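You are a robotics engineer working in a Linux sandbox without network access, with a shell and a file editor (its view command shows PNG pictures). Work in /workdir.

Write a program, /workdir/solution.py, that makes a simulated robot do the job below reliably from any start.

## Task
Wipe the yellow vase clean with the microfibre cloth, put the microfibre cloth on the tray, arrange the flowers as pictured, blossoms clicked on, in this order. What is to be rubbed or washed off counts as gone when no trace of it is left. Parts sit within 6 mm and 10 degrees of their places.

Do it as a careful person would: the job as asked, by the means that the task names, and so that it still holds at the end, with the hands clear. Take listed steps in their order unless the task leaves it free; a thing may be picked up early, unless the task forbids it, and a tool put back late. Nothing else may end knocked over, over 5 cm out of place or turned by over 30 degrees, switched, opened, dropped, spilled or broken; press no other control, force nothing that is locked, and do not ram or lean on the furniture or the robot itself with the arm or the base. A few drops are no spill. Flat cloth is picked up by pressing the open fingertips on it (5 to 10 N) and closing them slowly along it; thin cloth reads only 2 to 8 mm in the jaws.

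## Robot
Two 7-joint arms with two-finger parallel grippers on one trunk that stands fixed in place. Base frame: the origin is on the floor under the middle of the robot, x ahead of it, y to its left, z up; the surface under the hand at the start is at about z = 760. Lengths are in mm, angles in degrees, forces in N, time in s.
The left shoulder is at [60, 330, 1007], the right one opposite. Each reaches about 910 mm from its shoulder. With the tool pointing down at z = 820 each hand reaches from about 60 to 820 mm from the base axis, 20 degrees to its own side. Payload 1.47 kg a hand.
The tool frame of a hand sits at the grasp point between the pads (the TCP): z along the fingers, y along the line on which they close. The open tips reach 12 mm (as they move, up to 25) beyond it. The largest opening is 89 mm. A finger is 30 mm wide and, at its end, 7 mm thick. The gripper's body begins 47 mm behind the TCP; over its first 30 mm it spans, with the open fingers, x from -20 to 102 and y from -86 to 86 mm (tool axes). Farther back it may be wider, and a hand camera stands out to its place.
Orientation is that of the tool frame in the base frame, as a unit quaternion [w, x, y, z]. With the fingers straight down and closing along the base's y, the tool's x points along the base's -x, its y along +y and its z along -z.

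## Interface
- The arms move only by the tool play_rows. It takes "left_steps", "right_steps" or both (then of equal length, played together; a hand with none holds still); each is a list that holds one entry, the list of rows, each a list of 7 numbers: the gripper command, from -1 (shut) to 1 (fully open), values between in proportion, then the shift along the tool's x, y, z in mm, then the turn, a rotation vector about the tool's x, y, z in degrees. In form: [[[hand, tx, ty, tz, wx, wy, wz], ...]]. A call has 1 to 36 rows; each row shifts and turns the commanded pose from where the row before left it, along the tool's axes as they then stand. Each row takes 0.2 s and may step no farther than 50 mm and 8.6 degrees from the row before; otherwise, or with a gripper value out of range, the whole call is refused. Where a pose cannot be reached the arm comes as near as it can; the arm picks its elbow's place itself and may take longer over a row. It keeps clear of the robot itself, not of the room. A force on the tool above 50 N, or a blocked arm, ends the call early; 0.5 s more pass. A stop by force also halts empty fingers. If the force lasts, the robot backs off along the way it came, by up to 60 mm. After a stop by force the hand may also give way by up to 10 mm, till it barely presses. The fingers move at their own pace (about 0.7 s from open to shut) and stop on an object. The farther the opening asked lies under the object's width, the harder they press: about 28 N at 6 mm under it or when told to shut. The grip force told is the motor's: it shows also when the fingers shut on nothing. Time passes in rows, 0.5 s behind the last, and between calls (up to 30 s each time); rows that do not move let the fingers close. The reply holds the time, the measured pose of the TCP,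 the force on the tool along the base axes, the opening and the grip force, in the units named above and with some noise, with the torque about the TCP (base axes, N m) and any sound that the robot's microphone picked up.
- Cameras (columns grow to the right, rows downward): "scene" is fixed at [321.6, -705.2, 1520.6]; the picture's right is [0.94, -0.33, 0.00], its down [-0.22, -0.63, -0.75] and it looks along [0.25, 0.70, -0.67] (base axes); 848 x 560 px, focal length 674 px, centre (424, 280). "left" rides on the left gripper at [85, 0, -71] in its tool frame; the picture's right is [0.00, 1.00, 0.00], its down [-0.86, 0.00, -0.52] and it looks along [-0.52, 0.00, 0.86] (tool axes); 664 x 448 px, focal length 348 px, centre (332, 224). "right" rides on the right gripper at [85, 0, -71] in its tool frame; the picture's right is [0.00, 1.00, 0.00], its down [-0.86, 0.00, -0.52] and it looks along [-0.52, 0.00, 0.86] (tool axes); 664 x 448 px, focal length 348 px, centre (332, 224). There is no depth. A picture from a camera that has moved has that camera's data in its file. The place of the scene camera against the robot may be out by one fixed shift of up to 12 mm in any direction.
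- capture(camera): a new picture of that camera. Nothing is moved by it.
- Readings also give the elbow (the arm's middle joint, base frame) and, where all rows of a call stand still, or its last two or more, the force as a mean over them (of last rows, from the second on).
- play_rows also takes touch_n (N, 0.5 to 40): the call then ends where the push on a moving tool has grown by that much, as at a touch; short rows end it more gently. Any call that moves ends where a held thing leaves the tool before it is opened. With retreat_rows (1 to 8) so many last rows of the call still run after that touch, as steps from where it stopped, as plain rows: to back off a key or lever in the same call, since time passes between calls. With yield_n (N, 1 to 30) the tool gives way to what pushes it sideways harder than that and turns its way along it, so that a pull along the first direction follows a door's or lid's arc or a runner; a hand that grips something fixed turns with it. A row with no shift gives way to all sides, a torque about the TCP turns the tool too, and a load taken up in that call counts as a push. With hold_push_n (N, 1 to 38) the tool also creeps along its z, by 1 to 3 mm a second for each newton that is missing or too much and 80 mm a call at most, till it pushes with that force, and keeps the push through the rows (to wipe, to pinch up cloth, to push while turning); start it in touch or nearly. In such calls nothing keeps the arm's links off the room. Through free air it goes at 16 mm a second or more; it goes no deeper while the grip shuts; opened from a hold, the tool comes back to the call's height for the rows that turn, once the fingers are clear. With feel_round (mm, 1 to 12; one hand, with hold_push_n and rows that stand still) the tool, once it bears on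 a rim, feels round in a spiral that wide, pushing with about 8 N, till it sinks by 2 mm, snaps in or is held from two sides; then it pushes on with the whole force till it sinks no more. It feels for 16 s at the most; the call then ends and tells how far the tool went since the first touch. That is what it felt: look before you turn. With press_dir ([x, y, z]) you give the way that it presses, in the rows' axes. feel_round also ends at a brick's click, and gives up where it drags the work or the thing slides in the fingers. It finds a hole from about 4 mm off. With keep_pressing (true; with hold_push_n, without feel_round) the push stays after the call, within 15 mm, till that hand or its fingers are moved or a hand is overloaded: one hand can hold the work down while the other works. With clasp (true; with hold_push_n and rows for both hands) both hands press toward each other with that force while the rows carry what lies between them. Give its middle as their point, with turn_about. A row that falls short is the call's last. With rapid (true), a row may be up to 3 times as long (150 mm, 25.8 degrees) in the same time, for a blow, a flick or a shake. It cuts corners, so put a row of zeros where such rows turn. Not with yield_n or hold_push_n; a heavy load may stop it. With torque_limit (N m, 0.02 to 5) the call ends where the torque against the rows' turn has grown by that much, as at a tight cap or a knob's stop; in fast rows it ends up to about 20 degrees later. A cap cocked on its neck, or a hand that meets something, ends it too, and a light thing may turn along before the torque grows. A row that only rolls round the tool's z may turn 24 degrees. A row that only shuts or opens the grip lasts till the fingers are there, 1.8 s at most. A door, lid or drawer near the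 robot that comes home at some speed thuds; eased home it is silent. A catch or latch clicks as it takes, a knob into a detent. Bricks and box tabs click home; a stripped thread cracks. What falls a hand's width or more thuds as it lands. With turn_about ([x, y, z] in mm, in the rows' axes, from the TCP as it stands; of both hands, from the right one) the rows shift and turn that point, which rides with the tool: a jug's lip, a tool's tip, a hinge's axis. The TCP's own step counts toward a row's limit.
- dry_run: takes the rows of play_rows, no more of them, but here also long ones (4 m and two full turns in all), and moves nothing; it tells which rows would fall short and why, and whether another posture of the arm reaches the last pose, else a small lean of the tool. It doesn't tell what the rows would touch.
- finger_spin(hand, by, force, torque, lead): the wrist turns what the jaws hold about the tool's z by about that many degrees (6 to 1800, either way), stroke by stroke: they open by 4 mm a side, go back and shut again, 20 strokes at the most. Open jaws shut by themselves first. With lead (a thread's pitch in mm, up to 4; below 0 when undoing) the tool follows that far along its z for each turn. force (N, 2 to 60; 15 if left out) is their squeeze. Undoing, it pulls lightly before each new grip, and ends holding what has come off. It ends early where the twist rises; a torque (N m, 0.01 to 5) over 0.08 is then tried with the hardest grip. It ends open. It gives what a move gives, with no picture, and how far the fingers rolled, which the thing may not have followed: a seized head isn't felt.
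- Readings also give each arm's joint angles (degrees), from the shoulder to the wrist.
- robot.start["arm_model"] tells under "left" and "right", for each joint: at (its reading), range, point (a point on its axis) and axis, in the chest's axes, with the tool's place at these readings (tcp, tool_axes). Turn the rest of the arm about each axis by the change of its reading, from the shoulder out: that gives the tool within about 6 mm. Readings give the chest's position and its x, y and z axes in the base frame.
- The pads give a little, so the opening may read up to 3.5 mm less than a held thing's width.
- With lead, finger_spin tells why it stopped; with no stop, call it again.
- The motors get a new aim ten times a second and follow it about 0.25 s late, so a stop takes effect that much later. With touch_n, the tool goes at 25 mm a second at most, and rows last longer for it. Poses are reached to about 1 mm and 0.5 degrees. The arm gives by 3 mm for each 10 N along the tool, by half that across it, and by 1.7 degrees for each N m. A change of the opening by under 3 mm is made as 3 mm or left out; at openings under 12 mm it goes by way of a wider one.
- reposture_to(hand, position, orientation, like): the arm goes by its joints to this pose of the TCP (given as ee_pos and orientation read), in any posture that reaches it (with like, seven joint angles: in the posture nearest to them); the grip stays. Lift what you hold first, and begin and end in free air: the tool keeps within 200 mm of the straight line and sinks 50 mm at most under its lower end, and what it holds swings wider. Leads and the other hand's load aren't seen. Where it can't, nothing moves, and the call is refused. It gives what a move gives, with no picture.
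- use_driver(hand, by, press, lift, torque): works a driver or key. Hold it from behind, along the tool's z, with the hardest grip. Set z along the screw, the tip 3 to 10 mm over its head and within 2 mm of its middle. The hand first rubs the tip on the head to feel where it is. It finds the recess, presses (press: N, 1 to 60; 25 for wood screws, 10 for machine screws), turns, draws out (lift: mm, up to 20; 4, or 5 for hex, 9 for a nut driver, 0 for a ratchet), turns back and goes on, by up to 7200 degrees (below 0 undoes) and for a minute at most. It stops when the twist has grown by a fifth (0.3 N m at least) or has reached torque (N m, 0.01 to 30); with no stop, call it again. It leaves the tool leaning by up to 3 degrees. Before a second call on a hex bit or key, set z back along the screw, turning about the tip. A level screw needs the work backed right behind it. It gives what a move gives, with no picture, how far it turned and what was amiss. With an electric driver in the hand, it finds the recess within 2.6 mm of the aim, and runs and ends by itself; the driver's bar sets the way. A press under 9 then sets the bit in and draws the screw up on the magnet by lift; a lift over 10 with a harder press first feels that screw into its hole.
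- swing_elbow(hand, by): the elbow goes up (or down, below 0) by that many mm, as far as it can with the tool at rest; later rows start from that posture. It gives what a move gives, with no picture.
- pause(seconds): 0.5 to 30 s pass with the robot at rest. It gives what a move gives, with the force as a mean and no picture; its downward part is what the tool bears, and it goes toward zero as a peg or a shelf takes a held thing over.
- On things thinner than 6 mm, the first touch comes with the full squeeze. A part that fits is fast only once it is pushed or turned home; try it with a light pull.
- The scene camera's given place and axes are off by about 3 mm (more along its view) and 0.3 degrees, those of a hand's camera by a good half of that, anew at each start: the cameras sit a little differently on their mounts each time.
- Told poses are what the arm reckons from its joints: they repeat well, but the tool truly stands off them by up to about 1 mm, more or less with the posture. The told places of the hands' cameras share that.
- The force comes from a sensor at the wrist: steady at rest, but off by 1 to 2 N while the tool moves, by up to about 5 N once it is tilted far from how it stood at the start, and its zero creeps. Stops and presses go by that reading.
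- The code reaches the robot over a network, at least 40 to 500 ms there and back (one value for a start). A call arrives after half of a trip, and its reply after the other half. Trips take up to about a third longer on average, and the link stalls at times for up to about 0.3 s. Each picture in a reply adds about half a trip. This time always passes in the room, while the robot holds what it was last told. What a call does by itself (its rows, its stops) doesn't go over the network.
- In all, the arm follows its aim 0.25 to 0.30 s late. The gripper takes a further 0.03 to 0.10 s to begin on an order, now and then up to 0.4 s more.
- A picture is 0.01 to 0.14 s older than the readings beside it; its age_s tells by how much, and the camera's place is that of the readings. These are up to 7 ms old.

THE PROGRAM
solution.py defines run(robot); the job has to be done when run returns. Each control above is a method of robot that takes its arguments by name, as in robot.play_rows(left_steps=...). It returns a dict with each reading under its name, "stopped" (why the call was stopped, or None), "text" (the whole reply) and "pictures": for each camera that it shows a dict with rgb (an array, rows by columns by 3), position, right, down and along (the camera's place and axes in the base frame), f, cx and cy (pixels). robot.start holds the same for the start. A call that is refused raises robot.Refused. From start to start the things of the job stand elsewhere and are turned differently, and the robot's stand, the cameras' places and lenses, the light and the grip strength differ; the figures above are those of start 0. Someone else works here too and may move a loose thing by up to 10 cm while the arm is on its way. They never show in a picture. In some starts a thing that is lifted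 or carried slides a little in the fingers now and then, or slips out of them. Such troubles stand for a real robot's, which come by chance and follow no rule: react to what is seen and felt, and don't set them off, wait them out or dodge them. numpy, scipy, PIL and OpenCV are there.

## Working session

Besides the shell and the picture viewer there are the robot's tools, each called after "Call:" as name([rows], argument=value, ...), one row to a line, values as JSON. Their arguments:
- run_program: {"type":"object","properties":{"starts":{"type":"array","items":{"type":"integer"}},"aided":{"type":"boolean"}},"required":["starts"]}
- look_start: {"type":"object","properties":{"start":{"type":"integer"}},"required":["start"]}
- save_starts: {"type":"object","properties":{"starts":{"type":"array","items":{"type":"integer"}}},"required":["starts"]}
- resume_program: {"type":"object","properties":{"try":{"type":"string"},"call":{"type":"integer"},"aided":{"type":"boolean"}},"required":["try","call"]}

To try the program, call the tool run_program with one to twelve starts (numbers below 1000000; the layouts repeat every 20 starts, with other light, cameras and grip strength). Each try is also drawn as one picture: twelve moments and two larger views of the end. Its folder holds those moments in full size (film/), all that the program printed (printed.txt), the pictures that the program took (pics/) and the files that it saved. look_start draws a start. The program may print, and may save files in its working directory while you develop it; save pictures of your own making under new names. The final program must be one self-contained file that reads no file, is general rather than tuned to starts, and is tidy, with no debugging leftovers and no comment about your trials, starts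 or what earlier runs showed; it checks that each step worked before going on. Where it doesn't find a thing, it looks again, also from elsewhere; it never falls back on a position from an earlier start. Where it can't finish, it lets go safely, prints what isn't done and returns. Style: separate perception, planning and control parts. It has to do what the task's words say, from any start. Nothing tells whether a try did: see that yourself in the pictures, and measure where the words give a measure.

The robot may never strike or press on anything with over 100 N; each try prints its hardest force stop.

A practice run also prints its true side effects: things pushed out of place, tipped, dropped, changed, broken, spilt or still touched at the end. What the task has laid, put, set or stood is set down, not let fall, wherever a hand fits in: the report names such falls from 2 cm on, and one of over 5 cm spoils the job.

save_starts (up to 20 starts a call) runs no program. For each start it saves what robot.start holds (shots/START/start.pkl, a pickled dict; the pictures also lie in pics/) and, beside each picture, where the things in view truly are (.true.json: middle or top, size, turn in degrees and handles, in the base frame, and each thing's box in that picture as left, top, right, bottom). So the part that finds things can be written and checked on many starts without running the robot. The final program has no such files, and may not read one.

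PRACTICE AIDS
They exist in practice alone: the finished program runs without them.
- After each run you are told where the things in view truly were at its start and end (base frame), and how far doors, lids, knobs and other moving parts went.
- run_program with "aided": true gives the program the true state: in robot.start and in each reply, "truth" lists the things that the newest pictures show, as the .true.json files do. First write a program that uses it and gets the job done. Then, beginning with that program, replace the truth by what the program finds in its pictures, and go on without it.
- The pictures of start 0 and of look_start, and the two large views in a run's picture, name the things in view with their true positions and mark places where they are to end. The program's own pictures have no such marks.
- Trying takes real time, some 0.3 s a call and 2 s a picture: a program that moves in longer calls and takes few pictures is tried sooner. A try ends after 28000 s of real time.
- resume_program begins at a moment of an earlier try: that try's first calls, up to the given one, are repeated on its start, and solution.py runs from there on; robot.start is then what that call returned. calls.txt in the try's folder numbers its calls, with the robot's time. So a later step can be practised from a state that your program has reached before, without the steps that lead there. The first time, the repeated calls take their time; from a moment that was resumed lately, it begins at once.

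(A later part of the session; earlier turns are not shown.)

```bash
cd /workdir; cat src/d_plan.py src/f_arm.py src/g_cell.py
```

```text
# =============================================================================
# Planning: kinematics, clearance and paths
# =============================================================================
class Kinematics:
    """Forward and inverse kinematics of one arm, for many poses at once."""

    LEVER = 300.0  # weighs turns against shifts

    def __init__(self, start, side):
        model, chest = start["arm_model"][side], np.array(start["chest position"], float)
        self.rest = np.array(model["at"], float)
        self.limits = np.array(model["range"], float) + (6, -6)
        self.limits[3] = (20, 166)
        self.points = np.array(model["point"], float) + chest
        self.axes = unit(model["axis"])
        tool_axes = Rotation.from_matrix(np.array(model["tool_axes"], float).T).as_matrix()
        self.tool = pose(np.array(model["tcp"], float) + chest, tool_axes)
        self.skew = np.array([np.cross(np.eye(3), a) for a in self.axes])

    def forward(self, joints):
        """Tool poses, and a point on each joint's axis with that axis."""
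        angles = np.radians(np.atleast_2d(joints) - self.rest)[..., None, None]
        count = len(angles)
        rotation, shift = np.tile(np.eye(3), (count, 1, 1)), np.zeros((count, 3))
        points, axes = np.empty((count, 7, 3)), np.empty((count, 7, 3))
        for i, skew in enumerate(self.skew):
            points[:, i], axes[:, i] = rotation @ self.points[i] + shift, rotation @ self.axes[i]
            rotation = rotation @ (np.eye(3) + np.sin(angles[:, i]) * skew
                                   + (1 - np.cos(angles[:, i])) * (skew @ skew))
            shift = points[:, i] - rotation @ self.points[i]
        return pose(shift, rotation) @ self.tool, points, axes

    def _error(self, joints, goals):
        tool, points, axes = self.forward(joints)
        r = goals[..., :3, :3] @ tool[:, :3, :3].transpose(0, 2, 1)
        sine = (r[:, (2, 0, 1), (1, 2, 0)] - r[:, (1, 2, 0), (2, 0, 1)]) / 2
        angle = np.arctan2(norm(sine), (np.trace(r, axis1=1, axis2=2) - 1) / 2)
        error = np.hstack([(origin(goals) - origin(tool)) / self.LEVER, unit(sine) * angle[:, None]])
        levers = np.cross(axes, origin(tool)[:, None] - points) / self.LEVER
        return error, np.concatenate([levers, axes], 2).transpose(0, 2, 1)

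    def follow(self, joints, goals, rounds=5, relax=0):
        """Joint angles near the given ones that reach the goals, and whether they do.

        During the first `relax` rounds the elbow and wrist also drift to an easy posture.
        """
        joints = np.array(np.atleast_2d(joints), float)
        for i in range(rounds):
            error, jacobian = self._error(joints, goals)
            wish = np.radians(joints) * (0, 0, -0.4, 0, -0.2, 0, 0) * (i < relax)
            square = jacobian @ jacobian.transpose(0, 2, 1) + 4e-4 * np.eye(6)
            rest = error[..., None] - jacobian @ wish[..., None]
            step = np.degrees((jacobian.transpose(0, 2, 1) @ np.linalg.solve(square, rest))[..., 0] + wish)
            joints += step * np.minimum(1, 30 / np.maximum(np.abs(step).max(1), 1e-9))[:, None]
            if relax:
                joints[:, 6] = wrap(joints[:, 6])
            joints[:, :6] = np.clip(joints[:, :6], self.limits[:6, 0], self.limits[:6, 1])
        reached = norm(self._error(joints, goals)[0]) * self.LEVER < 1.0
        return joints, reached & (np.abs(joints[:, 6]) < self.limits[6, 1])

    def solve(self, goals):
        """Elbow-up joint angles for the goals, and whether they reach them."""
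        wrist = carry(goals, -250.0 * Z) - self.points[0]
        joints = np.tile([0.0, -5.0, 0.0, 110.0, 0.0, 65.0, 0.0], (len(goals), 1))
        joints[:, 0] = azimuth_of(wrist) * np.sign(self.axes[0, 2])
        tool, _, axes = self.forward(joints)
        x_now, x_goal = axis_of(tool, 0), axis_of(goals, 0)
        joints[:, 6] = np.degrees(np.arctan2(dot(np.cross(x_now, x_goal), axes[:, 6]), dot(x_now, x_goal)))
        return self.follow(joints, goals, rounds=18, relax=12)

    def strain(self, joints):
        """How awkward the postures are: 0 is easy, 1 is near some limit."""
        size = np.abs(joints)
        terms = [(size[:, 2] / 70) ** 2, (size[:, 4] / 110) ** 2, (size[:, 6] / 170) ** 8,
                 np.clip((55 - joints[:, 3]) / 35, 0, 1) ** 2, np.clip((joints[:, 3] - 150) / 16, 0, 1) ** 2,
                 np.clip(1 - size[:, 5] / 20, 0, 1) * (0.2 + size[:, 4] / 60)]
        return np.sum(terms, axis=0)

    def balls(self, joints, hand):
        """Centres and radii of balls that fill the hand (given in the tool frame) and the arm."""
        tool, points, axes = self.forward(joints)
        shoulder, elbow, wrist = points[:, 0], points[:, 3], points[:, 4]
        forearm = axes[:, 4] * np.sign(dot(axes[:, 4], elbow - wrist))[:, None]
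        links = [wrist + d * forearm for d in (0, 70, 140, 210, 280)]
        links += [elbow + share * (shoulder - elbow) for share in (0, 0.33, 0.66, 1)]
        radii = (72, 62, 62, 62, 66, 95, 85, 85, 105)
        centres = np.concatenate([carry(tool, hand[:, :3]), np.stack(links, 1)], 1)
        return centres, np.concatenate([hand[:, 3], radii])


class Obstacles:
    """The table top with rods (two ends, radius) and boxes (pose, half sizes) on it."""

    def __init__(self, rods=(), boxes=(), floor=TABLE_Z):
        self.rods, self.boxes, self.floor = list(rods), list(boxes), floor

    def __add__(self, other):
        return Obstacles(self.rods + other.rods, self.boxes + other.boxes, max(self.floor, other.floor))

    def distance(self, points):
        """Distance of each point from the nearest surface."""
        flat = points.reshape(-1, 3).astype(np.float32)
        least = flat[:, 2] - self.floor
        if self.rods:
            starts, ends, radii = (np.array(v, np.float32) for v in zip(*self.rods))
            spans = ends - starts
            lengths = np.maximum(dot(spans, spans), 1e-6)
            centre = flat.mean(0)
            starts = starts - centre
            for i in range(0, len(flat), 8000):
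                part = flat[i:i + 8000] - centre
                along = part @ spans.T - dot(starts, spans)
                share = np.clip(along / lengths, 0, 1)
                square = (dot(part, part)[:, None] - 2 * part @ starts.T + dot(starts, starts)
                          - share * (2 * along - share * lengths))
                gaps = np.sqrt(np.maximum(square, 0)) - radii
                least[i:i + 8000] = np.minimum(least[i:i + 8000], gaps.min(1))
        for place, half in self.boxes:
            excess = np.abs(carry(inverse(place), flat)) - half
            least = np.minimum(least, norm(np.maximum(excess, 0)) + np.minimum(excess.max(1), 0))
        return least.reshape(points.shape[:-1])

    def clearance(self, centres, radii):
        """The least gap around each set of balls."""
        return (self.distance(centres) - radii).min(-1)


def ball_obstacles(centres, radii):
    return Obstacles([(c, c, r) for c, r in zip(centres, radii)])


@dataclass
class Reach:
    """What one arm can do among the obstacles, with the hand as it is (balls in the tool frame)."""
    kinematics: Kinematics
    hand: np.ndarray
    obstacles: Obstacles

    def hand_gap(self, tools):
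        return self.obstacles.clearance(carry(tools, self.hand[:, :3]), self.hand[:, 3])

    def gap(self, joints):
        return self.obstacles.clearance(*self.kinematics.balls(joints, self.hand))

    def rate(self, stages, least_gap, joints=None):
        """Judge candidates that pass through the stacks of tool poses in turn.

        Returns the joint angles at the first stage, the least gap on the way and the
        worst strain, which is infinite where a candidate does not work.
        """
        count = len(stages[0])
        first, gaps, strain = np.zeros((count, 7)), np.full(count, np.inf), np.full(count, np.inf)
        alive = np.arange(count)
        for stage in reversed(stages):
            if len(alive):
                gaps[alive] = np.minimum(gaps[alive], self.hand_gap(stage[alive]))
                alive = alive[gaps[alive] >= least_gap]
        if not len(alive):
            return first, gaps, strain
        if joints is None:
            joints, good = self.kinematics.solve(stages[0][alive])
        else:
            joints, good = self.kinematics.follow(np.tile(joints, (len(alive), 1)), stages[0][alive], 8)
        first[alive], worst = joints, self.kinematics.strain(joints)
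        for stage in stages[1:]:
            before = joints
            joints, reached = self.kinematics.follow(joints, stage[alive])
            good &= reached & (np.abs(joints - before).max(1) < 35)
            worst = np.maximum(worst, self.kinematics.strain(joints))
        if good.any():
            gaps[alive[good]] = np.minimum.reduce(
                [gaps[alive[good]], self.gap(joints[good]), self.gap(first[alive[good]])])
        good &= gaps[alive] >= least_gap
        strain[alive[good]] = worst[good]
        return first, gaps, strain

    def path(self, start, goal, margin):
        """Joint angles to pass through from start to goal, keeping the margin where the ends allow."""
        ends = np.array([start, goal])
        end_tools, end_gaps = self.kinematics.forward(ends)[0], self.gap(ends)

        def free(a, b):
            count = int(np.abs(a - b) @ (1, 1, 1, 0.7, 0.4, 0.4, 0.2) / 2) + 3
            joints = np.linspace(a, b, count)
            away = norm(origin(self.kinematics.forward(joints)[0])[:, None] - origin(end_tools))
            need = np.minimum(margin, (end_gaps - 3 + 0.1 * away).min(1))
            return np.all(self.gap(joints) >= need)

        if free(start, goal):
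            return [goal]
        nodes = [start, goal]
        for joints, tool in zip(ends, end_tools):
            inward = unit((self.kinematics.points[0] - origin(tool)) * (1, 1, 0))
            up, back, side = grid((0, 60, 130, 220), (-80, 0, 80, 170), (-120, 0, 120))
            offsets = up[:, None] * Z + back[:, None] * inward + side[:, None] * np.cross(Z, inward)
            tools = np.vstack([shifted(tool, offsets), backed(tool, np.array([40.0, 90.0, 150.0]))])
            found, good = self.kinematics.follow(np.tile(joints, (len(tools), 1)), tools, 8)
            nodes += list(found[good & (self.gap(found) >= margin)])
        nodes = np.array(nodes)
        lengths = norm((nodes[:, None] - nodes) * (1, 1, 1, 0.8, 0.5, 0.5, 0.3)) + 15
        checked = set()
        for _ in range(400):
            distance, before = csgraph.dijkstra(lengths, indices=0, return_predecessors=True)
            if not np.isfinite(distance[1]):
                break
            route = [1]
            while route[0]:
                route.insert(0, before[route[0]])
            for a, b in zip(route, route[1:]):
                if (a, b) not in checked and not free(nodes[a], nodes[b]):
                    lengths[a, b] = lengths[b, a] = 0
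                    break
                checked.add((a, b))
            else:
                return list(nodes[route[1:]])
        raise Trouble("no clear path")


# =============================================================================
# Control: one arm
# =============================================================================
class Arm:
    """Moves one arm and keeps its readings."""

    def __init__(self, robot, side):
        self.robot, self.side = robot, side
        self.kinematics = Kinematics(robot.start, side)
        self.partner, self.held, self.parked = None, None, False
        self.command = 1.0
        self._read(robot.start)
        self.aim = self.refuge = self.tool  # the commanded pose, and the last one in free air

    def _read(self, reply):
        w, x, y, z = reply[f"{self.side}_orientation"]
        self.tool = pose(reply[f"{self.side}_ee_pos"], Rotation.from_quat([x, y, z, w]).as_matrix())
        self.joints = np.array(reply[f"{self.side}_joint angles"], float)
        self.opening = float(reply[f"{self.side}_grip_width"])
        self.heard, self.stopped = str(reply.get("heard") or ""), reply.get("stopped")
        if self.stopped:  # after a stop, the rows of both hands go on from where they stand
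            self.aim, self.partner.aim = self.tool, self.partner.tool
        if self.held and self.opening < self.held.grip.widths[0]:
            kind, self.held = self.held.part.kind, None
            raise Lost(f"the {kind} has slipped out of the {self.side} hand")

    def hand(self):
        return self.held.hand() if self.held else hand_balls(self.opening)

    def balls(self):
        centres, radii = self.kinematics.balls(self.joints, self.hand())
        return centres[0], radii

    def load(self):
        """The held part where it is now."""
        return Part(self.held.part.kind, self.tool @ self.held.part.place)

    def play(self, rows, **options):
        """Play the rows; tells whether they ran to their end."""
        for i in range(0, len(rows), 36):
            steps = [[float(value) for value in row] for row in rows[i:i + 36]]
            self._read(self.robot.play_rows(**{f"{self.side}_steps": [steps]}, **options))
            if self.stopped:
                return False
        return True

    def move(self, *goals, step=45.0, opening=None, **options):
        """Go through the tool poses in straight lines; tells whether nothing stopped the hand."""
        if opening is not None:
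            self.command = min(1.0, 2 * opening / FULL_OPENING - 1)
        rows = []
        for goal in goals:
            count = max(norm(origin(goal) - origin(self.aim)) / step, norm(turn_between(self.aim, goal)) / 8.4)
            way = blend(self.aim, goal, max(1, math.ceil(count)))
            rows += [[self.command, *origin(inverse(a) @ b), *turn_between(a, b)] for a, b in zip(way, way[1:])]
            self.aim = goal
        return self.play(rows, **options)

    def error(self, goal):
        return norm(origin(goal) - origin(self.tool)) + 2 * norm(turn_between(self.tool, goal))

    def go(self, *goals, **options):
        """Move through free air and make sure of arriving."""
        if not self.move(*goals, **options):
            raise Trouble(f"the {self.side} hand was stopped: {self.stopped}")
        if self.error(goals[-1]) > 3.5:
            self.aim = self.tool
            self.move(goals[-1], step=15)
            if self.error(goals[-1]) > 6:
                self.aim = self.tool
                raise Trouble(f"the {self.side} hand does not arrive")

    def touch(self, goal, force, step=4.0):
        """Creep toward the goal; tells whether the hand met something on the way."""
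        start = self.aim
        if self.move(goal, step=step, touch_n=force):
            return False
        way = unit(origin(goal) - origin(start))
        self.aim = pose(origin(start) + way * dot(way, origin(self.tool) - origin(start)), goal[:3, :3])
        return True

    def grip(self, opening):
        """Set the opening; 0 shuts the fingers with full force."""
        self.move(self.aim, opening=opening)
        return self.opening

    def seize(self, part, grip):
        """Shut the fingers on the part and make sure that they hold something of its width."""
        if not grip.widths[0] <= self.grip(0) <= grip.widths[1]:
            width = self.opening
            self.grip(grip.opening)
            raise Trouble(f"the {self.side} hand shut to {width:.1f} mm on the {part.kind}'s {grip.name}")
        self.held = Held(Part(part.kind, inverse(self.tool) @ part.place), grip)

    def release(self):
        """Open the fingers; gives the part where it was let go."""
        part, opening, self.held = self.load(), self.held.grip.opening, None
        self.grip(opening)
        return part

    def press(self, force, direction, rows=3):
        """Push with that force in a direction of the base frame."""
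        self.play([[self.command, 0, 0, 0, 0, 0, 0]] * rows, hold_push_n=force,
                  press_dir=(unit(direction) @ self.tool[:3, :3]).tolist())
        self.aim = self.tool

    def swing(self, goal, splits=3):
        """Go to the joint angles along the straight line in joint space."""
        way = origin(self.kinematics.forward(np.linspace(self.joints, goal, 9))[0])
        bulge = norm(way - np.linspace(way[0], way[-1], 9)).max()
        sag = min(way[0, 2], way[-1, 2]) - way[:, 2].min()
        tool = self.kinematics.forward(goal)[0][0]
        if splits == 0 or (bulge < 120 and sag < 25):
            x, y, z, w = Rotation.from_matrix(tool[:3, :3]).as_quat().tolist()
            try:
                reply = self.robot.reposture_to(hand=self.side, position=origin(tool).tolist(),
                                                orientation=[w, x, y, z], like=goal.tolist())
            except self.robot.Refused:
                if splits == 0:
                    return self.go(tool)
            else:
                self.aim = self.refuge = tool
                self._read(reply)
                if self.stopped or self.error(tool) > 15:
                    self.aim = self.refuge = self.tool
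                    raise Trouble(f"the {self.side} arm was stopped: {self.stopped}")
                return None
        self.swing((self.joints + goal) / 2, splits - 1)
        return self.swing(goal, splits - 1)


# =============================================================================
# Control: both arms in the scene
# =============================================================================
# Where each hand's camera stands for a survey, and the spot of the table that it looks at.
SURVEY = {"left": [((400, 300), (350, 280)), ((640, 260), (670, 270)), ((620, 40), (620, 40)), ((380, 60), (310, 60))],
          "right": [((340, -120), (280, -120)), ((580, -130), (580, -130)), ((570, -340), (570, -340)),
                    ((340, -340), (290, -370))]}
SURVEY_HEIGHT = 1200.0
PARKS = {"left": (290, 430, 1130), "right": (290, -430, 1130)}


class Cell:
    """Gets the arms about the table and keeps the scene up to date."""

    def __init__(self, robot):
        self.robot, self.scene, self.surveys = robot, None, 0
        self.arms = {side: Arm(robot, side) for side in SIDES}
        self.arms["left"].partner, self.arms["right"].partner = self.arms["right"], self.arms["left"]

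    def planner(self):
        return Planner(self.scene, {side: arm.kinematics for side, arm in self.arms.items()},
                       {side: arm.joints for side, arm in self.arms.items()})

    def reach(self, arm):
        things = self.scene.obstacles() if self.scene else UNSEEN_TABLE
        return Reach(arm.kinematics, arm.hand(), things + ball_obstacles(*arm.partner.balls()))

    def travel(self, arm, joints):
        arm.parked = False
        for stop in self.reach(arm).path(arm.joints, joints, 25):
            arm.swing(stop)

    def park(self, arm):
        if not arm.parked:
            self.travel(arm, arm.kinematics.solve(frame(PARKS[arm.side], -Z, X)[None])[0][0])
            arm.parked = True

    def call(self, side):
        """The arm of that side, with the other one out of its way."""
        self.park(self.arms[side].partner)
        return self.arms[side]

    def look(self, arm, target=None):
        """A view from the hand, without its fingers and without the other arm where that is before the target."""
        picture = self.robot.capture(camera=arm.side)["pictures"][arm.side]
        centres, radii = arm.partner.balls()
        depths = (centres - picture["position"]) @ picture["along"]
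        limit = np.inf if target is None else (target - picture["position"]) @ picture["along"]
        balls = np.column_stack([centres, radii])[(depths > radii) & (depths < limit)]
        return View(picture, [carry(arm.tool, piece) for piece in finger_pieces(arm.opening)] + ball_pieces(balls))

    def peek(self, arm, target, spread, centred=False):
        """Views of the target from either side of where the hand waits, each with its tool pose."""
        reach, here, seen = self.reach(arm), arm.aim, []
        least = min(12.0, reach.gap(arm.joints)[0] - 1)
        ahead = (carry(inverse(here), target)[0] - 5) * centred
        for way in (1, -1):
            sideways, back, along_x = grid(way * np.array([spread, 0.6 * spread]), (0, 25, 60), (ahead, ahead / 2, 0))
            tools = here @ pose(np.stack([along_x, sideways, -back], 1))
            stages = [shifted(here, share * (origin(tools) - origin(here))) for share in (0.35, 0.7, 1)]
            feasible = np.isfinite(reach.rate(stages, least, arm.joints)[2])
            if feasible.any():
                arm.go(*[here] * bool(seen), tools[feasible.argmax()])
                seen.append((self.look(arm, target), arm.tool))
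        arm.go(here)
        seen.append((self.look(arm, target), arm.tool))
        return seen

    def regard(self, target, azimuth, elevation=55.0, distance=230.0):
        """A view of the target from about that direction, with the hand that gets there best; or None."""
        plan = cheapest(self.planner().view(side, arm.hand(), target, azimuth, elevation, distance)
                        for side, arm in self.arms.items())
        if plan is None:
            return None
        arm = self.call(plan.side)
        self.travel(arm, plan.joints)
        return self.look(arm, target)

    def overview(self):
        """Views of the whole table from above; each time from somewhere else."""
        shift, views = 55 * heading(130.0 * self.surveys) * (self.surveys > 0), []
        self.surveys += 1
        for side, stations in SURVEY.items():
            arm = self.call(side)
            for station, spot in stations:
                position = shift + (*station, SURVEY_HEIGHT)
                ahead = unit((position - arm.kinematics.points[0]) * (1, 1, 0)) + X
                sight = np.array([*spot, TABLE_Z]) + shift - position
                tools = shifted(frame(position, sight, np.cross(sight, ahead)) @ inverse(CAMERA_IN_TOOL), along(0, 40))
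                joints, _, strain = self.reach(arm).rate([tools], 20)
                if np.isfinite(strain).any():
                    self.travel(arm, joints[np.isfinite(strain).argmax()])
                    views.append(self.look(arm))
        return views

    def survey(self):
        """Look over the table and find all that is not mounted yet."""
        views = self.overview()
        scene = self.scene or Scene(Ground.find(views), None)
        if scene.holder is None:
            scene.vase, score = find_vase(views)
            if score < FAINT:
                raise Trouble("the vase is not seen")
        else:
            self._follow_posy(views)
        scene.cloth, scene.loose, self.scene = find_cloth(views)[0], [], scene
        kinds = [kind for kind, _ in scene.steps_left()]
        for kind in dict.fromkeys(kinds):
            found = find_parts(blanked(views, scene.covers(kind)), kind, scene.spots_for(kind, 4),
                               kinds.count(kind) + (kind != "holder"))
            scene.loose += found
            views = blanked(views, part_pieces(found[:kinds.count(kind)]))

    def _follow_posy(self, views):
        """Find the vase by the holder that sits in it."""
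        scene = self.scene
        found = find_parts(views, "holder", spots(4, origin(scene.vase), 130) + HOLDER_SEAT * Z, 1)
        shift = (origin(found[0].place) - origin(scene.holder)) * (1, 1, 0) if found else np.zeros(3)
        if norm(shift) > 8 and found[0].score > CLEAR:
            scene.vase, scene.holder = shifted(scene.vase, shift), shifted(scene.holder, shift)

    def relocate(self, views, part):
        """Find the loose part anew in close views, at its place or nearby."""
        scene = self.scene
        others = [other for other in scene.loose if other is not part and other.score > CLEAR
                  and norm(other.middle() - part.middle()) > 15]
        views = blanked(views, scene.covers(part.kind) + part_pieces(others))
        found = [refit_part(views, part)]
        for radius in (24, 132):
            found += find_parts(views, part.kind, scene.spots_for(part.kind, 3, part.middle(), radius), 1)
            best = max(found, key=lambda candidate: candidate.score)
            if best.score > CLEAR:
                part.place, part.score = best.place, best.score
                return views
        scene.loose.remove(part)
        raise (Lost if part.score > CLEAR else Trouble)(f"the {part.kind} is not where it was seen")

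    def recover(self):
        """After a trouble, draw the hands back to where they last were in free air."""
        for arm in self.arms.values():
            if arm.error(arm.refuge) > 5:
                arm.aim = arm.tool
                arm.move(arm.refuge, step=20, opening=None if arm.held else max(arm.opening, 30))
```

```bash
cd /workdir; cat src/e_scene.py
```

```text
# =============================================================================
# Planning: the scene
# =============================================================================
def box(place, centre, half):
    return place @ pose(centre), np.array(half, float)


def ground_obstacles(ground):
    """The stand, the tray with the bottle, the leaflet and the unseen corner behind the tray."""
    rods = [(carry(ground.stand, top * (1, 1, 0)), carry(ground.stand, top - drop * Z), radius)
            for tops, drop, radius in ((STAND_SOCKETS, 7, 11.0), (STAND_PEGS, 2, 4.0)) for top in tops]
    foot = origin(ground.bottle)
    rods += [(foot + 30 * Z, foot + 120 * Z, BOTTLE_RADIUS + 4), (foot + 160 * Z, foot + (BOTTLE_HEIGHT - 40) * Z, 55.0)]
    length, width, _ = TRAY_SIZE / 2
    slope = LEAFLET_FACE[2] - LEAFLET_FACE[1]
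    face = ground.leaflet @ frame(LEAFLET_FACE.mean(0), slope, X)
    boxes = [box(ground.stand, (0, 0, 0), STAND_SIZE * (0.5, 0.5, 1) + (2, 2, 0)),
             box(ground.tray, (0, 0, 0), (length, width, TRAY_SIZE[2])),
             box(ground.tray, (2 - length, 0, 0), (5, width + 2, TRAY_RIM)),
             box(ground.tray, (0, width - 2, 0), (length, 5, TRAY_RIM)),
             box(ground.tray, (length + 200, 0, 0), (205, 700, 450)),
             box(ground.tray, (length, width + 210, 0), (length - 20, 200, 450)),
             box(face, (5, 0, 0), (12, LEAFLET_FACE[1, 1] + 6, norm(slope) / 2 + 4)),
             box(ground.leaflet, (68, 0, 0), (32, LEAFLET_FACE[1, 1] + 6, LEAFLET_FACE[2, 2] + 4))]
    return Obstacles(rods, boxes)


def vase_obstacles(vase):
    foot = origin(vase)
    rim = foot + ring(31, VASE_HEIGHTS[-1] - 6, 8)
    return Obstacles([(foot + 40 * Z, foot + 52 * Z, 53.0), (foot + 60 * Z, foot + 105 * Z, 38.0)]
                     + [(a, b, 7.0) for a, b in zip(rim, np.roll(rim, 1, 0))])


def part_obstacles(parts, shrink=0.0):
    return Obstacles([(a, b, radius - shrink) for part in parts for a, b, radius in part.rods()], floor=0.0)


UNSEEN_TABLE = Obstacles(boxes=[(pose((700, 0, TABLE_Z)), np.array([480.0, 900.0, 270.0]))])


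@dataclass
class Scene:
    """Where things are, as far as is known."""
    ground: Ground
    vase: np.ndarray
    cloth: np.ndarray = None
    loose: list = field(default_factory=list)
    holder: np.ndarray = None                     # its pose, once it sits in the vase
    sprigs: dict = field(default_factory=dict)    # tube -> pose in the holder's frame
    blossoms: dict = field(default_factory=dict)  # tube -> pose in the sprig's frame

    def sprig(self, tube):
        return Part("sprig", self.holder @ self.sprigs[tube])

    def blossom(self, tube):
        return Part(blossom_colour(tube), self.sprig(tube).place @ self.blossoms[tube])

    def flowers(self):
        return [self.sprig(tube) for tube in self.sprigs] + [self.blossom(tube) for tube in self.blossoms]

    def mounted(self):
        return [] if self.holder is None else [Part("holder", self.holder), *self.flowers()]

    def steps_left(self):
        """Kinds and tubes of the parts still to be mounted, in the leaflet's order; the far left first."""
        tubes = list(range(len(HOLDER_MOUTHS)))
        if self.holder is not None:
            tubes[1:] = sorted(tubes[1:], key=lambda tube: -axis_of(self.holder @ HOLDER_MOUTHS[tube]) @ (1, 2, 0))
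        return ([("holder", None)] * (self.holder is None)
                + [("sprig", tube) for tube in tubes if tube not in self.sprigs]
                + [(blossom_colour(tube), tube) for tube in tubes if tube not in self.blossoms])

    def seats(self, kind, tube):
        """The poses in which a part is mounted, one for each way that it may be turned."""
        if kind == "holder":
            return pose(origin(self.vase) + HOLDER_SEAT * Z) @ turn(Z, HOLDER_YAW + np.arange(4) * 90.0)
        rolls = turn(Z, np.arange(0, 360, 15))
        if kind == "sprig":
            return self.holder @ HOLDER_MOUTHS[tube] @ pose(-SPRIG_SINKS * Z) @ rolls
        return self.sprig(tube).place @ pose(BUD_TOP * Z) @ rolls

    def fixed(self):
        """All obstacles but the loose parts."""
        return ground_obstacles(self.ground) + vase_obstacles(self.vase) + part_obstacles(self.mounted())

    def obstacles(self):
        found = self.fixed() + part_obstacles(self.loose)
        if self.cloth is not None:
            found += Obstacles(boxes=[(pose(self.cloth), np.array([CLOTH_RADIUS, CLOTH_RADIUS, 1.8 * CLOTH_HEIGHT]))])
        return found

    def spots_for(self, kind, step, around=None, radius=150.0):
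        """Points on the surfaces where a loose part of that kind may be."""
        points = self.ground.open_spots(step, around, radius)
        return points if kind == "sprig" else points[self.fixed().distance(points + 14 * Z) > 1]

    def covers(self, kind):
        """Convex pieces over what might be mistaken for a loose part of that kind."""
        pieces = [carry(self.ground.leaflet, LEAFLET_FACE), *part_pieces(self.mounted())]
        pieces += [carry(self.vase, piece) for piece in VASE_LOOK.pieces]
        if self.cloth is not None and kind not in BLOSSOM_LOOKS:
            pieces.append(self.cloth + rod(1.5 * CLOTH_RADIUS, 5, CLOTH_HEIGHT))
        return pieces


def blossom_colour(tube):
    return "pink" if tube else "white"


# =============================================================================
# Planning: grasps
# =============================================================================
@dataclass(frozen=True)
class Grip:
    """A way to hold a thing."""
    name: str
    opening: float  # with which the fingers come and go
    widths: tuple   # between which the shut fingers read if they hold it
    height: float   # of the gripped spot on the thing's axis
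    slack: tuple    # how far it may sit off in the fingers: across, between them, along its axis, and turns

    def reach(self):
        return finger_reach(np.mean(self.widths))

    def holds(self, azimuths, leans):
        """Tool poses that come down on the thing's axis, leaning with the camera on the lower side."""
        depths = {"tube": 9.0, "petals": 11.0, "bud": 5 - np.abs(leans) / 12}[self.name]
        tools = pose(self.height * Z) @ turn(Z, azimuths) @ turn(Y, leans) @ turn(X, 180)
        return backed(tools, self.reach() - depths)


BY_TUBE = Grip("tube", 36, (9, 17), 50, (2.5, 1.5, 1.5, 1, 4, 5))
BY_PETALS = Grip("petals", 50, (22, 39), PETAL_HEIGHT, (2.5, 1.5, 1.0, 3, 5, 8))
BY_BUD = Grip("bud", 30, (7.5, 14), 107, (2.5, 1.5, 1.2, 1, 5, 0))
BY_STEM = Grip("stem", 22, (2, 8), 22, (2.5, 1.5, 3, 1.5, 6, 0))
BY_LEAVES = Grip("leaves", 52, (3, 42), 70, (4, 4, 4, 10, 10, 0))
BY_FOLD = Grip("fold", 60, (2.5, 35), 0, ())
AXIAL_GRIPS = {"holder": BY_TUBE, "sprig": BY_BUD, "pink": BY_PETALS, "white": BY_PETALS}
LEAN_COSTS = {"tube": {-20: 0.6, -10: 0.2, 0: 0.0, 10: 0.15, 20: 0.5},
              "petals": {0: 0.1, 10: 0.0, 20: 0.2, 30: 0.7, 40: 1.5},
              "bud": {0: 0.0, 10: 0.3, 20: 0.9}}
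HOVER = 60.0        # the hand waits so far behind a grasp
RISES = {"holder": 70.0, "sprig": 75.0, "pink": 32.0, "white": 32.0}  # a held part waits so far over its seat
DETOUR_COST = 4.0   # of setting a part down and taking it anew


@dataclass
class Held:
    """A thing in a hand, with its pose in the tool frame."""
    part: Part
    grip: Grip

    def hand(self):
        return np.vstack([hand_balls(np.mean(self.grip.widths)), self.part.balls()])

    def hand_up(self):
        """The turn about the part's axis that brings the hand to the part's x side."""
        return turn(Z, -azimuth_of((0.3, 0, -1) @ self.part.place[:3, :3]))


@dataclass
class Plan:
    """A tool pose, the joint angles from which the hand comes to it, and what that costs."""
    side: str
    tool: np.ndarray
    joints: np.ndarray
    cost: float
    grip: Grip = None
    part: Part = None
    lean: float = 0.0


def cheapest(plans):
    return min((plan for plan in plans if plan), key=lambda plan: plan.cost, default=None)


def axial_grasps(part):
    """Tool poses that take the part from its top, with their leans and costs."""
    grip = AXIAL_GRIPS[part.kind]
    steps = {"tube": np.arange(45, 360, 90), "petals": np.arange(0, 360, 18), "bud": np.arange(0, 360, 20)}
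    azimuths, leans = grid(steps[grip.name], list(LEAN_COSTS[grip.name]))
    costs = np.array([LEAN_COSTS[grip.name][lean] for lean in leans])
    if grip is BY_PETALS:  # three petals on the pads hold better than two
        costs += 0.8 * (azimuths % 36 == 0)
    return part.place @ grip.holds(azimuths, leans), leans, costs


def side_grasps(sprig, grip, clear):
    """Tool poses that take a sprig from its side, each as deep as the test clear allows, with their costs."""
    azimuths, leans, ways = grid(np.arange(0, 360, 30), (0, 15, 30, 45, 60, 75), (1, -1))
    fingers, axis = -heading(azimuths, 90 - leans), axis_of(sprig.place)
    kept = (np.abs(fingers @ axis) < 0.52) & ((leans > 0) | (azimuths == 0))
    fingers, ways, leans = fingers[kept, None], ways[kept, None, None], leans[kept]
    if grip is BY_STEM:
        heights, depths = grid((26, 18, 10), (8, 6, 4.5, 3, 1.5))
        extra = (26 - heights) ** 2 / 500 + (8 - depths) ** 2 / 40
    else:
        heights, depths = grid([grip.height], (12, 9, 6))
        extra = 1.5 + (12 - depths) / 10
    tools = frame(carry(sprig.place, along(*heights)) + (depths - grip.reach())[:, None] * fingers,
                  fingers, ways * axis)
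    costs = np.where(clear(tools), extra, np.inf)
    best = (np.arange(len(tools)), costs.argmin(1))
    return tools[best], costs[best] + leans / 90 + np.abs(fingers[:, 0] @ axis) / 2


class Planner:
    """Chooses hands, grasps and postures in the scene; joints holds each arm's present angles."""

    def __init__(self, scene, kinematics, joints):
        self.scene, self.kinematics, self.joints = scene, kinematics, joints

    def rate(self, side, hand, obstacles, stages, least_gap, costs):
        """Joint angles at the first stage and full costs of the candidates that pass through the stages."""
        joints, full = np.zeros((len(costs), 7)), np.full(len(costs), np.inf)
        worth = np.isfinite(costs)
        joints[worth], _, strain = Reach(self.kinematics[side], hand, obstacles).rate(
            [stage[worth] for stage in stages], least_gap)
        full[worth] = costs[worth] + strain + norm(joints[worth] - self.joints[side]) / 400
        return joints, full

    def choose(self, side, hand, obstacles, stages, least_gap, costs):
        """The plan for the cheapest candidate's last stage, or None."""
        joints, costs = self.rate(side, hand, obstacles, stages, least_gap, costs)
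        if not np.isfinite(costs).any():
            return None
        best = costs.argmin()
        return Plan(side, stages[-1][best], joints[best], costs[best])

    @staticmethod
    def tightness(hand, obstacles, tools, wanted=10.0):
        """A cost for coming near the rods among the obstacles."""
        gaps = Obstacles(obstacles.rods, floor=0.0).clearance(carry(tools, hand[:, :3]), hand[:, 3])
        return 1.5 * np.clip(1 - gaps / wanted, 0, None) ** 2

    def put(self, side, held, tube):
        """How the hand mounts what it holds."""
        kind, place = held.part.kind, held.part.place
        seats = self.scene.seats(kind, tube)
        tools, way = seats @ inverse(place), axis_of(seats[0]) * RISES[kind]
        hand, obstacles = hand_balls(held.grip.opening), self.scene.obstacles()
        joint = carry(seats[0], SPRIG_SINKS * Z * (kind == "sprig"))
        sight = np.linspace(joint, carry(shifted(tools, way / 2), origin(CAMERA_IN_TOOL)), 12)[2:]
        others = [part for part in self.scene.flowers() if norm(carry(part.place, BUD_TOP * Z) - joint) > 10]
        costs = np.clip(1 - part_obstacles(others).distance(sight).min(0) / 8, 0, 2) / 2
        costs += self.tightness(hand, part_obstacles(self.scene.flowers()), tools)
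        stages = [shifted(tools, way), backed(tools, 40), shifted(tools, way / 2), tools]
        return self.choose(side, hand, obstacles, stages, 2.0, costs)

    def lean_costs(self, side, kind, tube):
        """For each lean of a grasp from the top, what it costs to mount the part with that hand."""
        grip, costs = AXIAL_GRIPS[kind], {}
        for lean in LEAN_COSTS[grip.name]:
            plan = self.put(side, Held(Part(kind, inverse(grip.holds(45.0, lean))), grip), tube)
            costs[lean] = plan.cost if plan else np.inf
        return costs

    def pick(self, parts, tube):
        """Which of the parts to take for the tube, with which hand and how."""
        kind = parts[0].kind
        sequels = {side: self.lean_costs(side, kind, tube) for side in SIDES}
        return cheapest(plan for part in parts for plan in self._picks(part, sequels))

    def _picks(self, part, sequels):
        others = [other for other in self.scene.loose if other is not part]
        obstacles = self.scene.fixed() + part_obstacles([part]) + part_obstacles(others, shrink=3.0)
        raised = part.balls()
        buried = part_obstacles(others).clearance(raised[:, :3] + along(12, 24)[:, None], raised[:, 3]).min() < -4
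        for grip in (AXIAL_GRIPS[part.kind], *(BY_STEM, BY_LEAVES) * (part.kind == "sprig")):
            hand = hand_balls(grip.opening)
            if grip in (BY_STEM, BY_LEAVES):
                tools, costs = side_grasps(part, grip, lambda tools: obstacles.clearance(
                    carry(tools, hand[:, :3]), hand[:, 3]) >= 1.3)
                onward = {side: 1.5 + min(cost + LEAN_COSTS["bud"][lean] for lean, cost in sequels[other].items())
                          for side, other in zip(SIDES, SIDES[::-1])}
            else:
                tools, leans, costs = axial_grasps(part)
                onward = {side: np.array([sequels[side][lean] for lean in leans]) for side in SIDES}
            costs = costs + self.tightness(hand, self.scene.fixed() + part_obstacles(others), tools)
            stages = [backed(tools, HOVER), shifted(tools, lift_of(part)), backed(tools, 20), tools]
            for side in SIDES:
                detour = np.inf if grip is BY_BUD else DETOUR_COST + 2.0 * (grip is not AXIAL_GRIPS[part.kind])
                extra = np.minimum(onward[side], detour) + 1.5 * buried + 4 * max(CLEAR + 0.1 - part.score, 0)
                plan = self.choose(side, hand, obstacles, stages, 1.2, costs + extra)
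                yield plan and replace(plan, grip=grip, part=part)

    def rest(self, side, held):
        """Where to set down what the hand holds, so that either hand can take it from there."""
        obstacles, ground, kind = self.scene.obstacles(), self.scene.ground, held.part.kind
        points = ground.open_spots(30, margin=55.0)
        points = points[(points[:, 2] == TABLE_Z) & (ground.height(points, 40) == TABLE_Z)]
        room = Obstacles(obstacles.rods, obstacles.boxes, 0.0).distance(points + 15 * Z)
        costs = np.clip(1 - room / 75, 0, None) * 4 + np.where(room < 28, np.inf, 0)
        for kinematics in self.kinematics.values():
            tools = frame(points + 40 * Z, -Z, kinematics.points[0] - points)
            joints, reached = kinematics.solve(tools)
            costs += np.where(reached, kinematics.strain(joints), 3)
        best = np.argsort(costs)[:12]
        if kind == "sprig":
            azimuths, elevations = grid(np.arange(0, 360, 30), (10, 22, 36))
            ways = frame(3 * Z - 55 * heading(azimuths), heading(azimuths, elevations), Z) @ held.hand_up()
            extra = elevations / 12
        else:
            ways, extra = turn(Z, np.arange(0, 360, 20)), np.zeros(18)
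        places = turned(points[best], ways)
        tools, balls = places @ inverse(held.part.place), Part(kind, pose()).balls()
        room = Obstacles(obstacles.rods, obstacles.boxes, 0.0).clearance(carry(places, balls[:, :3]), balls[:, 3])
        costs = np.add.outer(costs[best], extra).ravel() + np.where(room < 8, np.inf, 0)
        stages = [shifted(tools, HOVER * Z), backed(tools, 40), tools]
        return self.choose(side, hand_balls(held.grip.opening), obstacles, stages, 1.0, costs)

    def handover(self, side, held, tube):
        """Plans for the hand that shows the sprig and for the other one, which takes its bud; or None."""
        other, obstacles = SIDES[1 - SIDES.index(side)], self.scene.obstacles()
        lean_costs = {lean: cost + LEAN_COSTS["bud"][lean]
                      for lean, cost in self.lean_costs(other, "sprig", tube).items()}
        lean = min(lean_costs, key=lean_costs.get)
        if np.isinf(lean_costs[lean]):
            return None
        toward = np.sign(self.kinematics[other].points[0, 1])
        x, y, z, azimuths, elevations = grid(np.arange(280, 600, 70), np.arange(-280, 281, 80), (860, 930, 1010),
                                             toward * np.array([60, 90, 120]), (30, 55))
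        places = (frame(np.stack([x, y, z], 1), heading(azimuths, elevations), Z)
                  @ held.hand_up() @ pose(-PART_MIDDLES["sprig"] * Z))
        over_table = carry(inverse(self.scene.ground.table), origin(places))[:, :2].min(1) > 70
        tools = places @ inverse(held.part.place)
        joints, costs = self.rate(side, held.hand(), obstacles, [tools, backed(tools, HOVER)], 25,
                                  np.where(over_table, (z - 860) / 200, np.inf))
        hand, holds = hand_balls(BY_BUD.opening), BY_BUD.holds(np.arange(0, 360, 30), lean)
        found = []
        for i in np.argsort(costs)[:min(40, np.isfinite(costs).sum())]:
            centres, radii = self.kinematics[side].balls(joints[i], hand_balls(held.grip.opening))
            grasps = places[i] @ holds
            plan = self.choose(other, hand, obstacles + ball_obstacles(centres[0], radii),
                               [backed(grasps, HOVER), backed(grasps, 30), grasps], 12,
                               costs[i] + self.tightness(hand, obstacles, grasps, 50))
            if plan:
                found.append((Plan(side, tools[i], joints[i], costs[i]), replace(plan, lean=lean)))
            if len(found) == 8:
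                break
        return min(found, key=lambda pair: pair[1].cost, default=None)

    def view(self, side, hand, target, azimuth, elevation, distance):
        """How the hand's camera gets to see the target from about that direction and distance."""
        turns, tilts, steps, rolls = grid((0, -15, 15, -35, 35), (0, 15), (0, 60), np.arange(0, 360, 30))
        out = heading(azimuth + turns, np.minimum(elevation + tilts, 90))
        cameras = frame(target + (distance + steps)[:, None] * out, -out, heading(azimuth + 90)) @ turn(Z, rolls)
        tools = cameras @ inverse(CAMERA_IN_TOOL)
        costs = (np.abs(turns) + tilts) / 30 + steps / 100 + angle_between(axis_of(tools), -Z) / 60
        return self.choose(side, hand, self.scene.obstacles(), [tools], 25, costs)

    def cloth(self, side, points, others):
        """How to pinch the cloth at, or lay it on, the first of the points that is in reach."""
        azimuths, leans, order = grid(np.arange(0, 360, 15), (0, -8, 8, -16, 16), range(len(points)))
        tips = points[order.astype(int)] + 14 * Z
        tools = backed(pose(tips) @ turn(Z, azimuths) @ turn(Y, leans) @ turn(X, 180), finger_reach(BY_FOLD.opening))
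        hand, obstacles = hand_balls(BY_FOLD.opening), self.scene.fixed() + part_obstacles(self.scene.loose) + others
        costs = np.abs(leans) / 10 + order / 2 + self.tightness(hand, obstacles, tools, 35)
        return self.choose(side, hand, obstacles, [shifted(tools, height * Z) for height in (130, 60, 0)], 4, costs)

    def wipe(self, mark):
        """Plans for the hand that holds and turns the vase, and for the one that wipes."""
        foot, found = origin(self.scene.vase), []
        clear = ground_obstacles(self.scene.ground) + part_obstacles(self.scene.loose)
        for wiper, keeper in (SIDES, SIDES[::-1]):
            if not self.cloth(wiper, self.scene.cloth[None], Obstacles()):
                continue
            toward = np.sign(self.kinematics[wiper].points[0, 1])
            facings, tilts, ways = grid(toward * np.arange(60, 151, 10), (26, 38), (1, -1))
            wipe = Wipe(foot, mark, facings, tilts, ways)
            stages = [wipe.ready(), *(wipe.tool(turn, height, 15) for turn, height in wipe.corners())]
            hand, pad = hand_balls(12), carry(wipe.tool(0, mark.height, 20), finger_reach(12) * Z)
            crowding = np.clip(1 - part_obstacles(self.scene.loose).distance(pad * (1, 1, 0) + 790 * Z) / 70, 0, 1)
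            joints, costs = self.rate(wiper, hand, clear, stages, 5, np.abs(np.abs(facings) - 100) / 50
                                      + (tilts - 26) / 30 + crowding + self.tightness(hand, clear, stages[1], 25))
            for i in np.argsort(costs)[:min(8, np.isfinite(costs).sum())]:
                arm = self.kinematics[wiper].follow(joints[i], stages[2][i][None], 10)[0]
                centres, radii = self.kinematics[wiper].balls(arm, hand)
                hold = self._vase_hold(keeper, mark, facings[i], clear, ball_obstacles(centres[0], radii))
                if hold:
                    found.append((costs[i] + hold.cost, hold, Plan(wiper, stages[0][i], joints[i], costs[i]),
                                  Wipe(foot, mark, facings[i], tilts[i], ways[i])))
        if not found:
            raise Trouble("the mark cannot be reached")
        return min(found, key=lambda entry: entry[0])[1:]

    def _vase_hold(self, side, mark, facing, obstacles, wiping_arm):
        offsets = np.array([-30.0, 30.0, 0.0])
        swings = np.linspace(0, wrap(facing - mark.azimuth), 10)
        top, hand = origin(self.scene.vase) + (VASE_HEIGHTS[-1] - 1) * Z, hand_balls(FULL_OPENING)
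        tools = [frame(top, -Z, heading(mark.azimuth + offsets + swing)) for swing in swings]
        costs = np.array([0, 0.4, 0.6]) + self.tightness(hand, wiping_arm, tools[-1], 30) * 3
        stages = [backed(tools[0], HOVER), *tools, *tools[-2::-1]]
        return self.choose(side, hand, obstacles, stages, 10, costs)


@dataclass
class Wipe:
    """Tool poses for wiping a mark on a vase that is turned so that the mark faces a given way."""
    foot: np.ndarray
    mark: Mark
    facing: float
    tilt: float  # of the fingers below the level
    way: float   # 1 or -1: the side on which the camera rides

    def tool(self, turn, height, offset):
        """The pose with the fingertips so far off the wall, at a height and so far round from the mark."""
        around, fingers = self.facing + turn, -heading(self.facing + 0.7 * turn, self.tilt)
        tips = self.foot + height * Z + vase_radius(height) * heading(around) + offset * heading(around, 15)
        return backed(frame(tips, fingers, np.cross(Z, fingers) * np.expand_dims(self.way, -1)), finger_reach(12))

    def ready(self):
        return shifted(self.tool(0, self.mark.height, 80), 30 * Z)

    def corners(self):
        low, high = self.heights()[[0, -1]]
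        return [(-self.sweep(), low), (0, low), (self.sweep(), low), (self.sweep(), high), (-self.sweep(), high)]

    def sweep(self):
        return np.clip(self.mark.sweep, 12, 24)

    def heights(self):
        rise = max(self.mark.rise + 3, 18)
        return np.linspace(max(self.mark.height - rise, 45), min(self.mark.height + rise, 104), 4)

    def strokes(self, shares, offset):
        """Up and down strokes at these shares of the mark's half width."""
        heights = [*self.heights(), *self.heights()[-2::-1]]
        return [self.tool(share * self.sweep(), height, offset) for share in shares for height in heights]


def lift_of(part):
    """The way along which a part comes free: a standing sprig is drawn out along its stem."""
    standing = part.kind == "sprig" and axis_of(part.place)[2] > 0.8
    return HOVER * (axis_of(part.place) if standing else Z)
```

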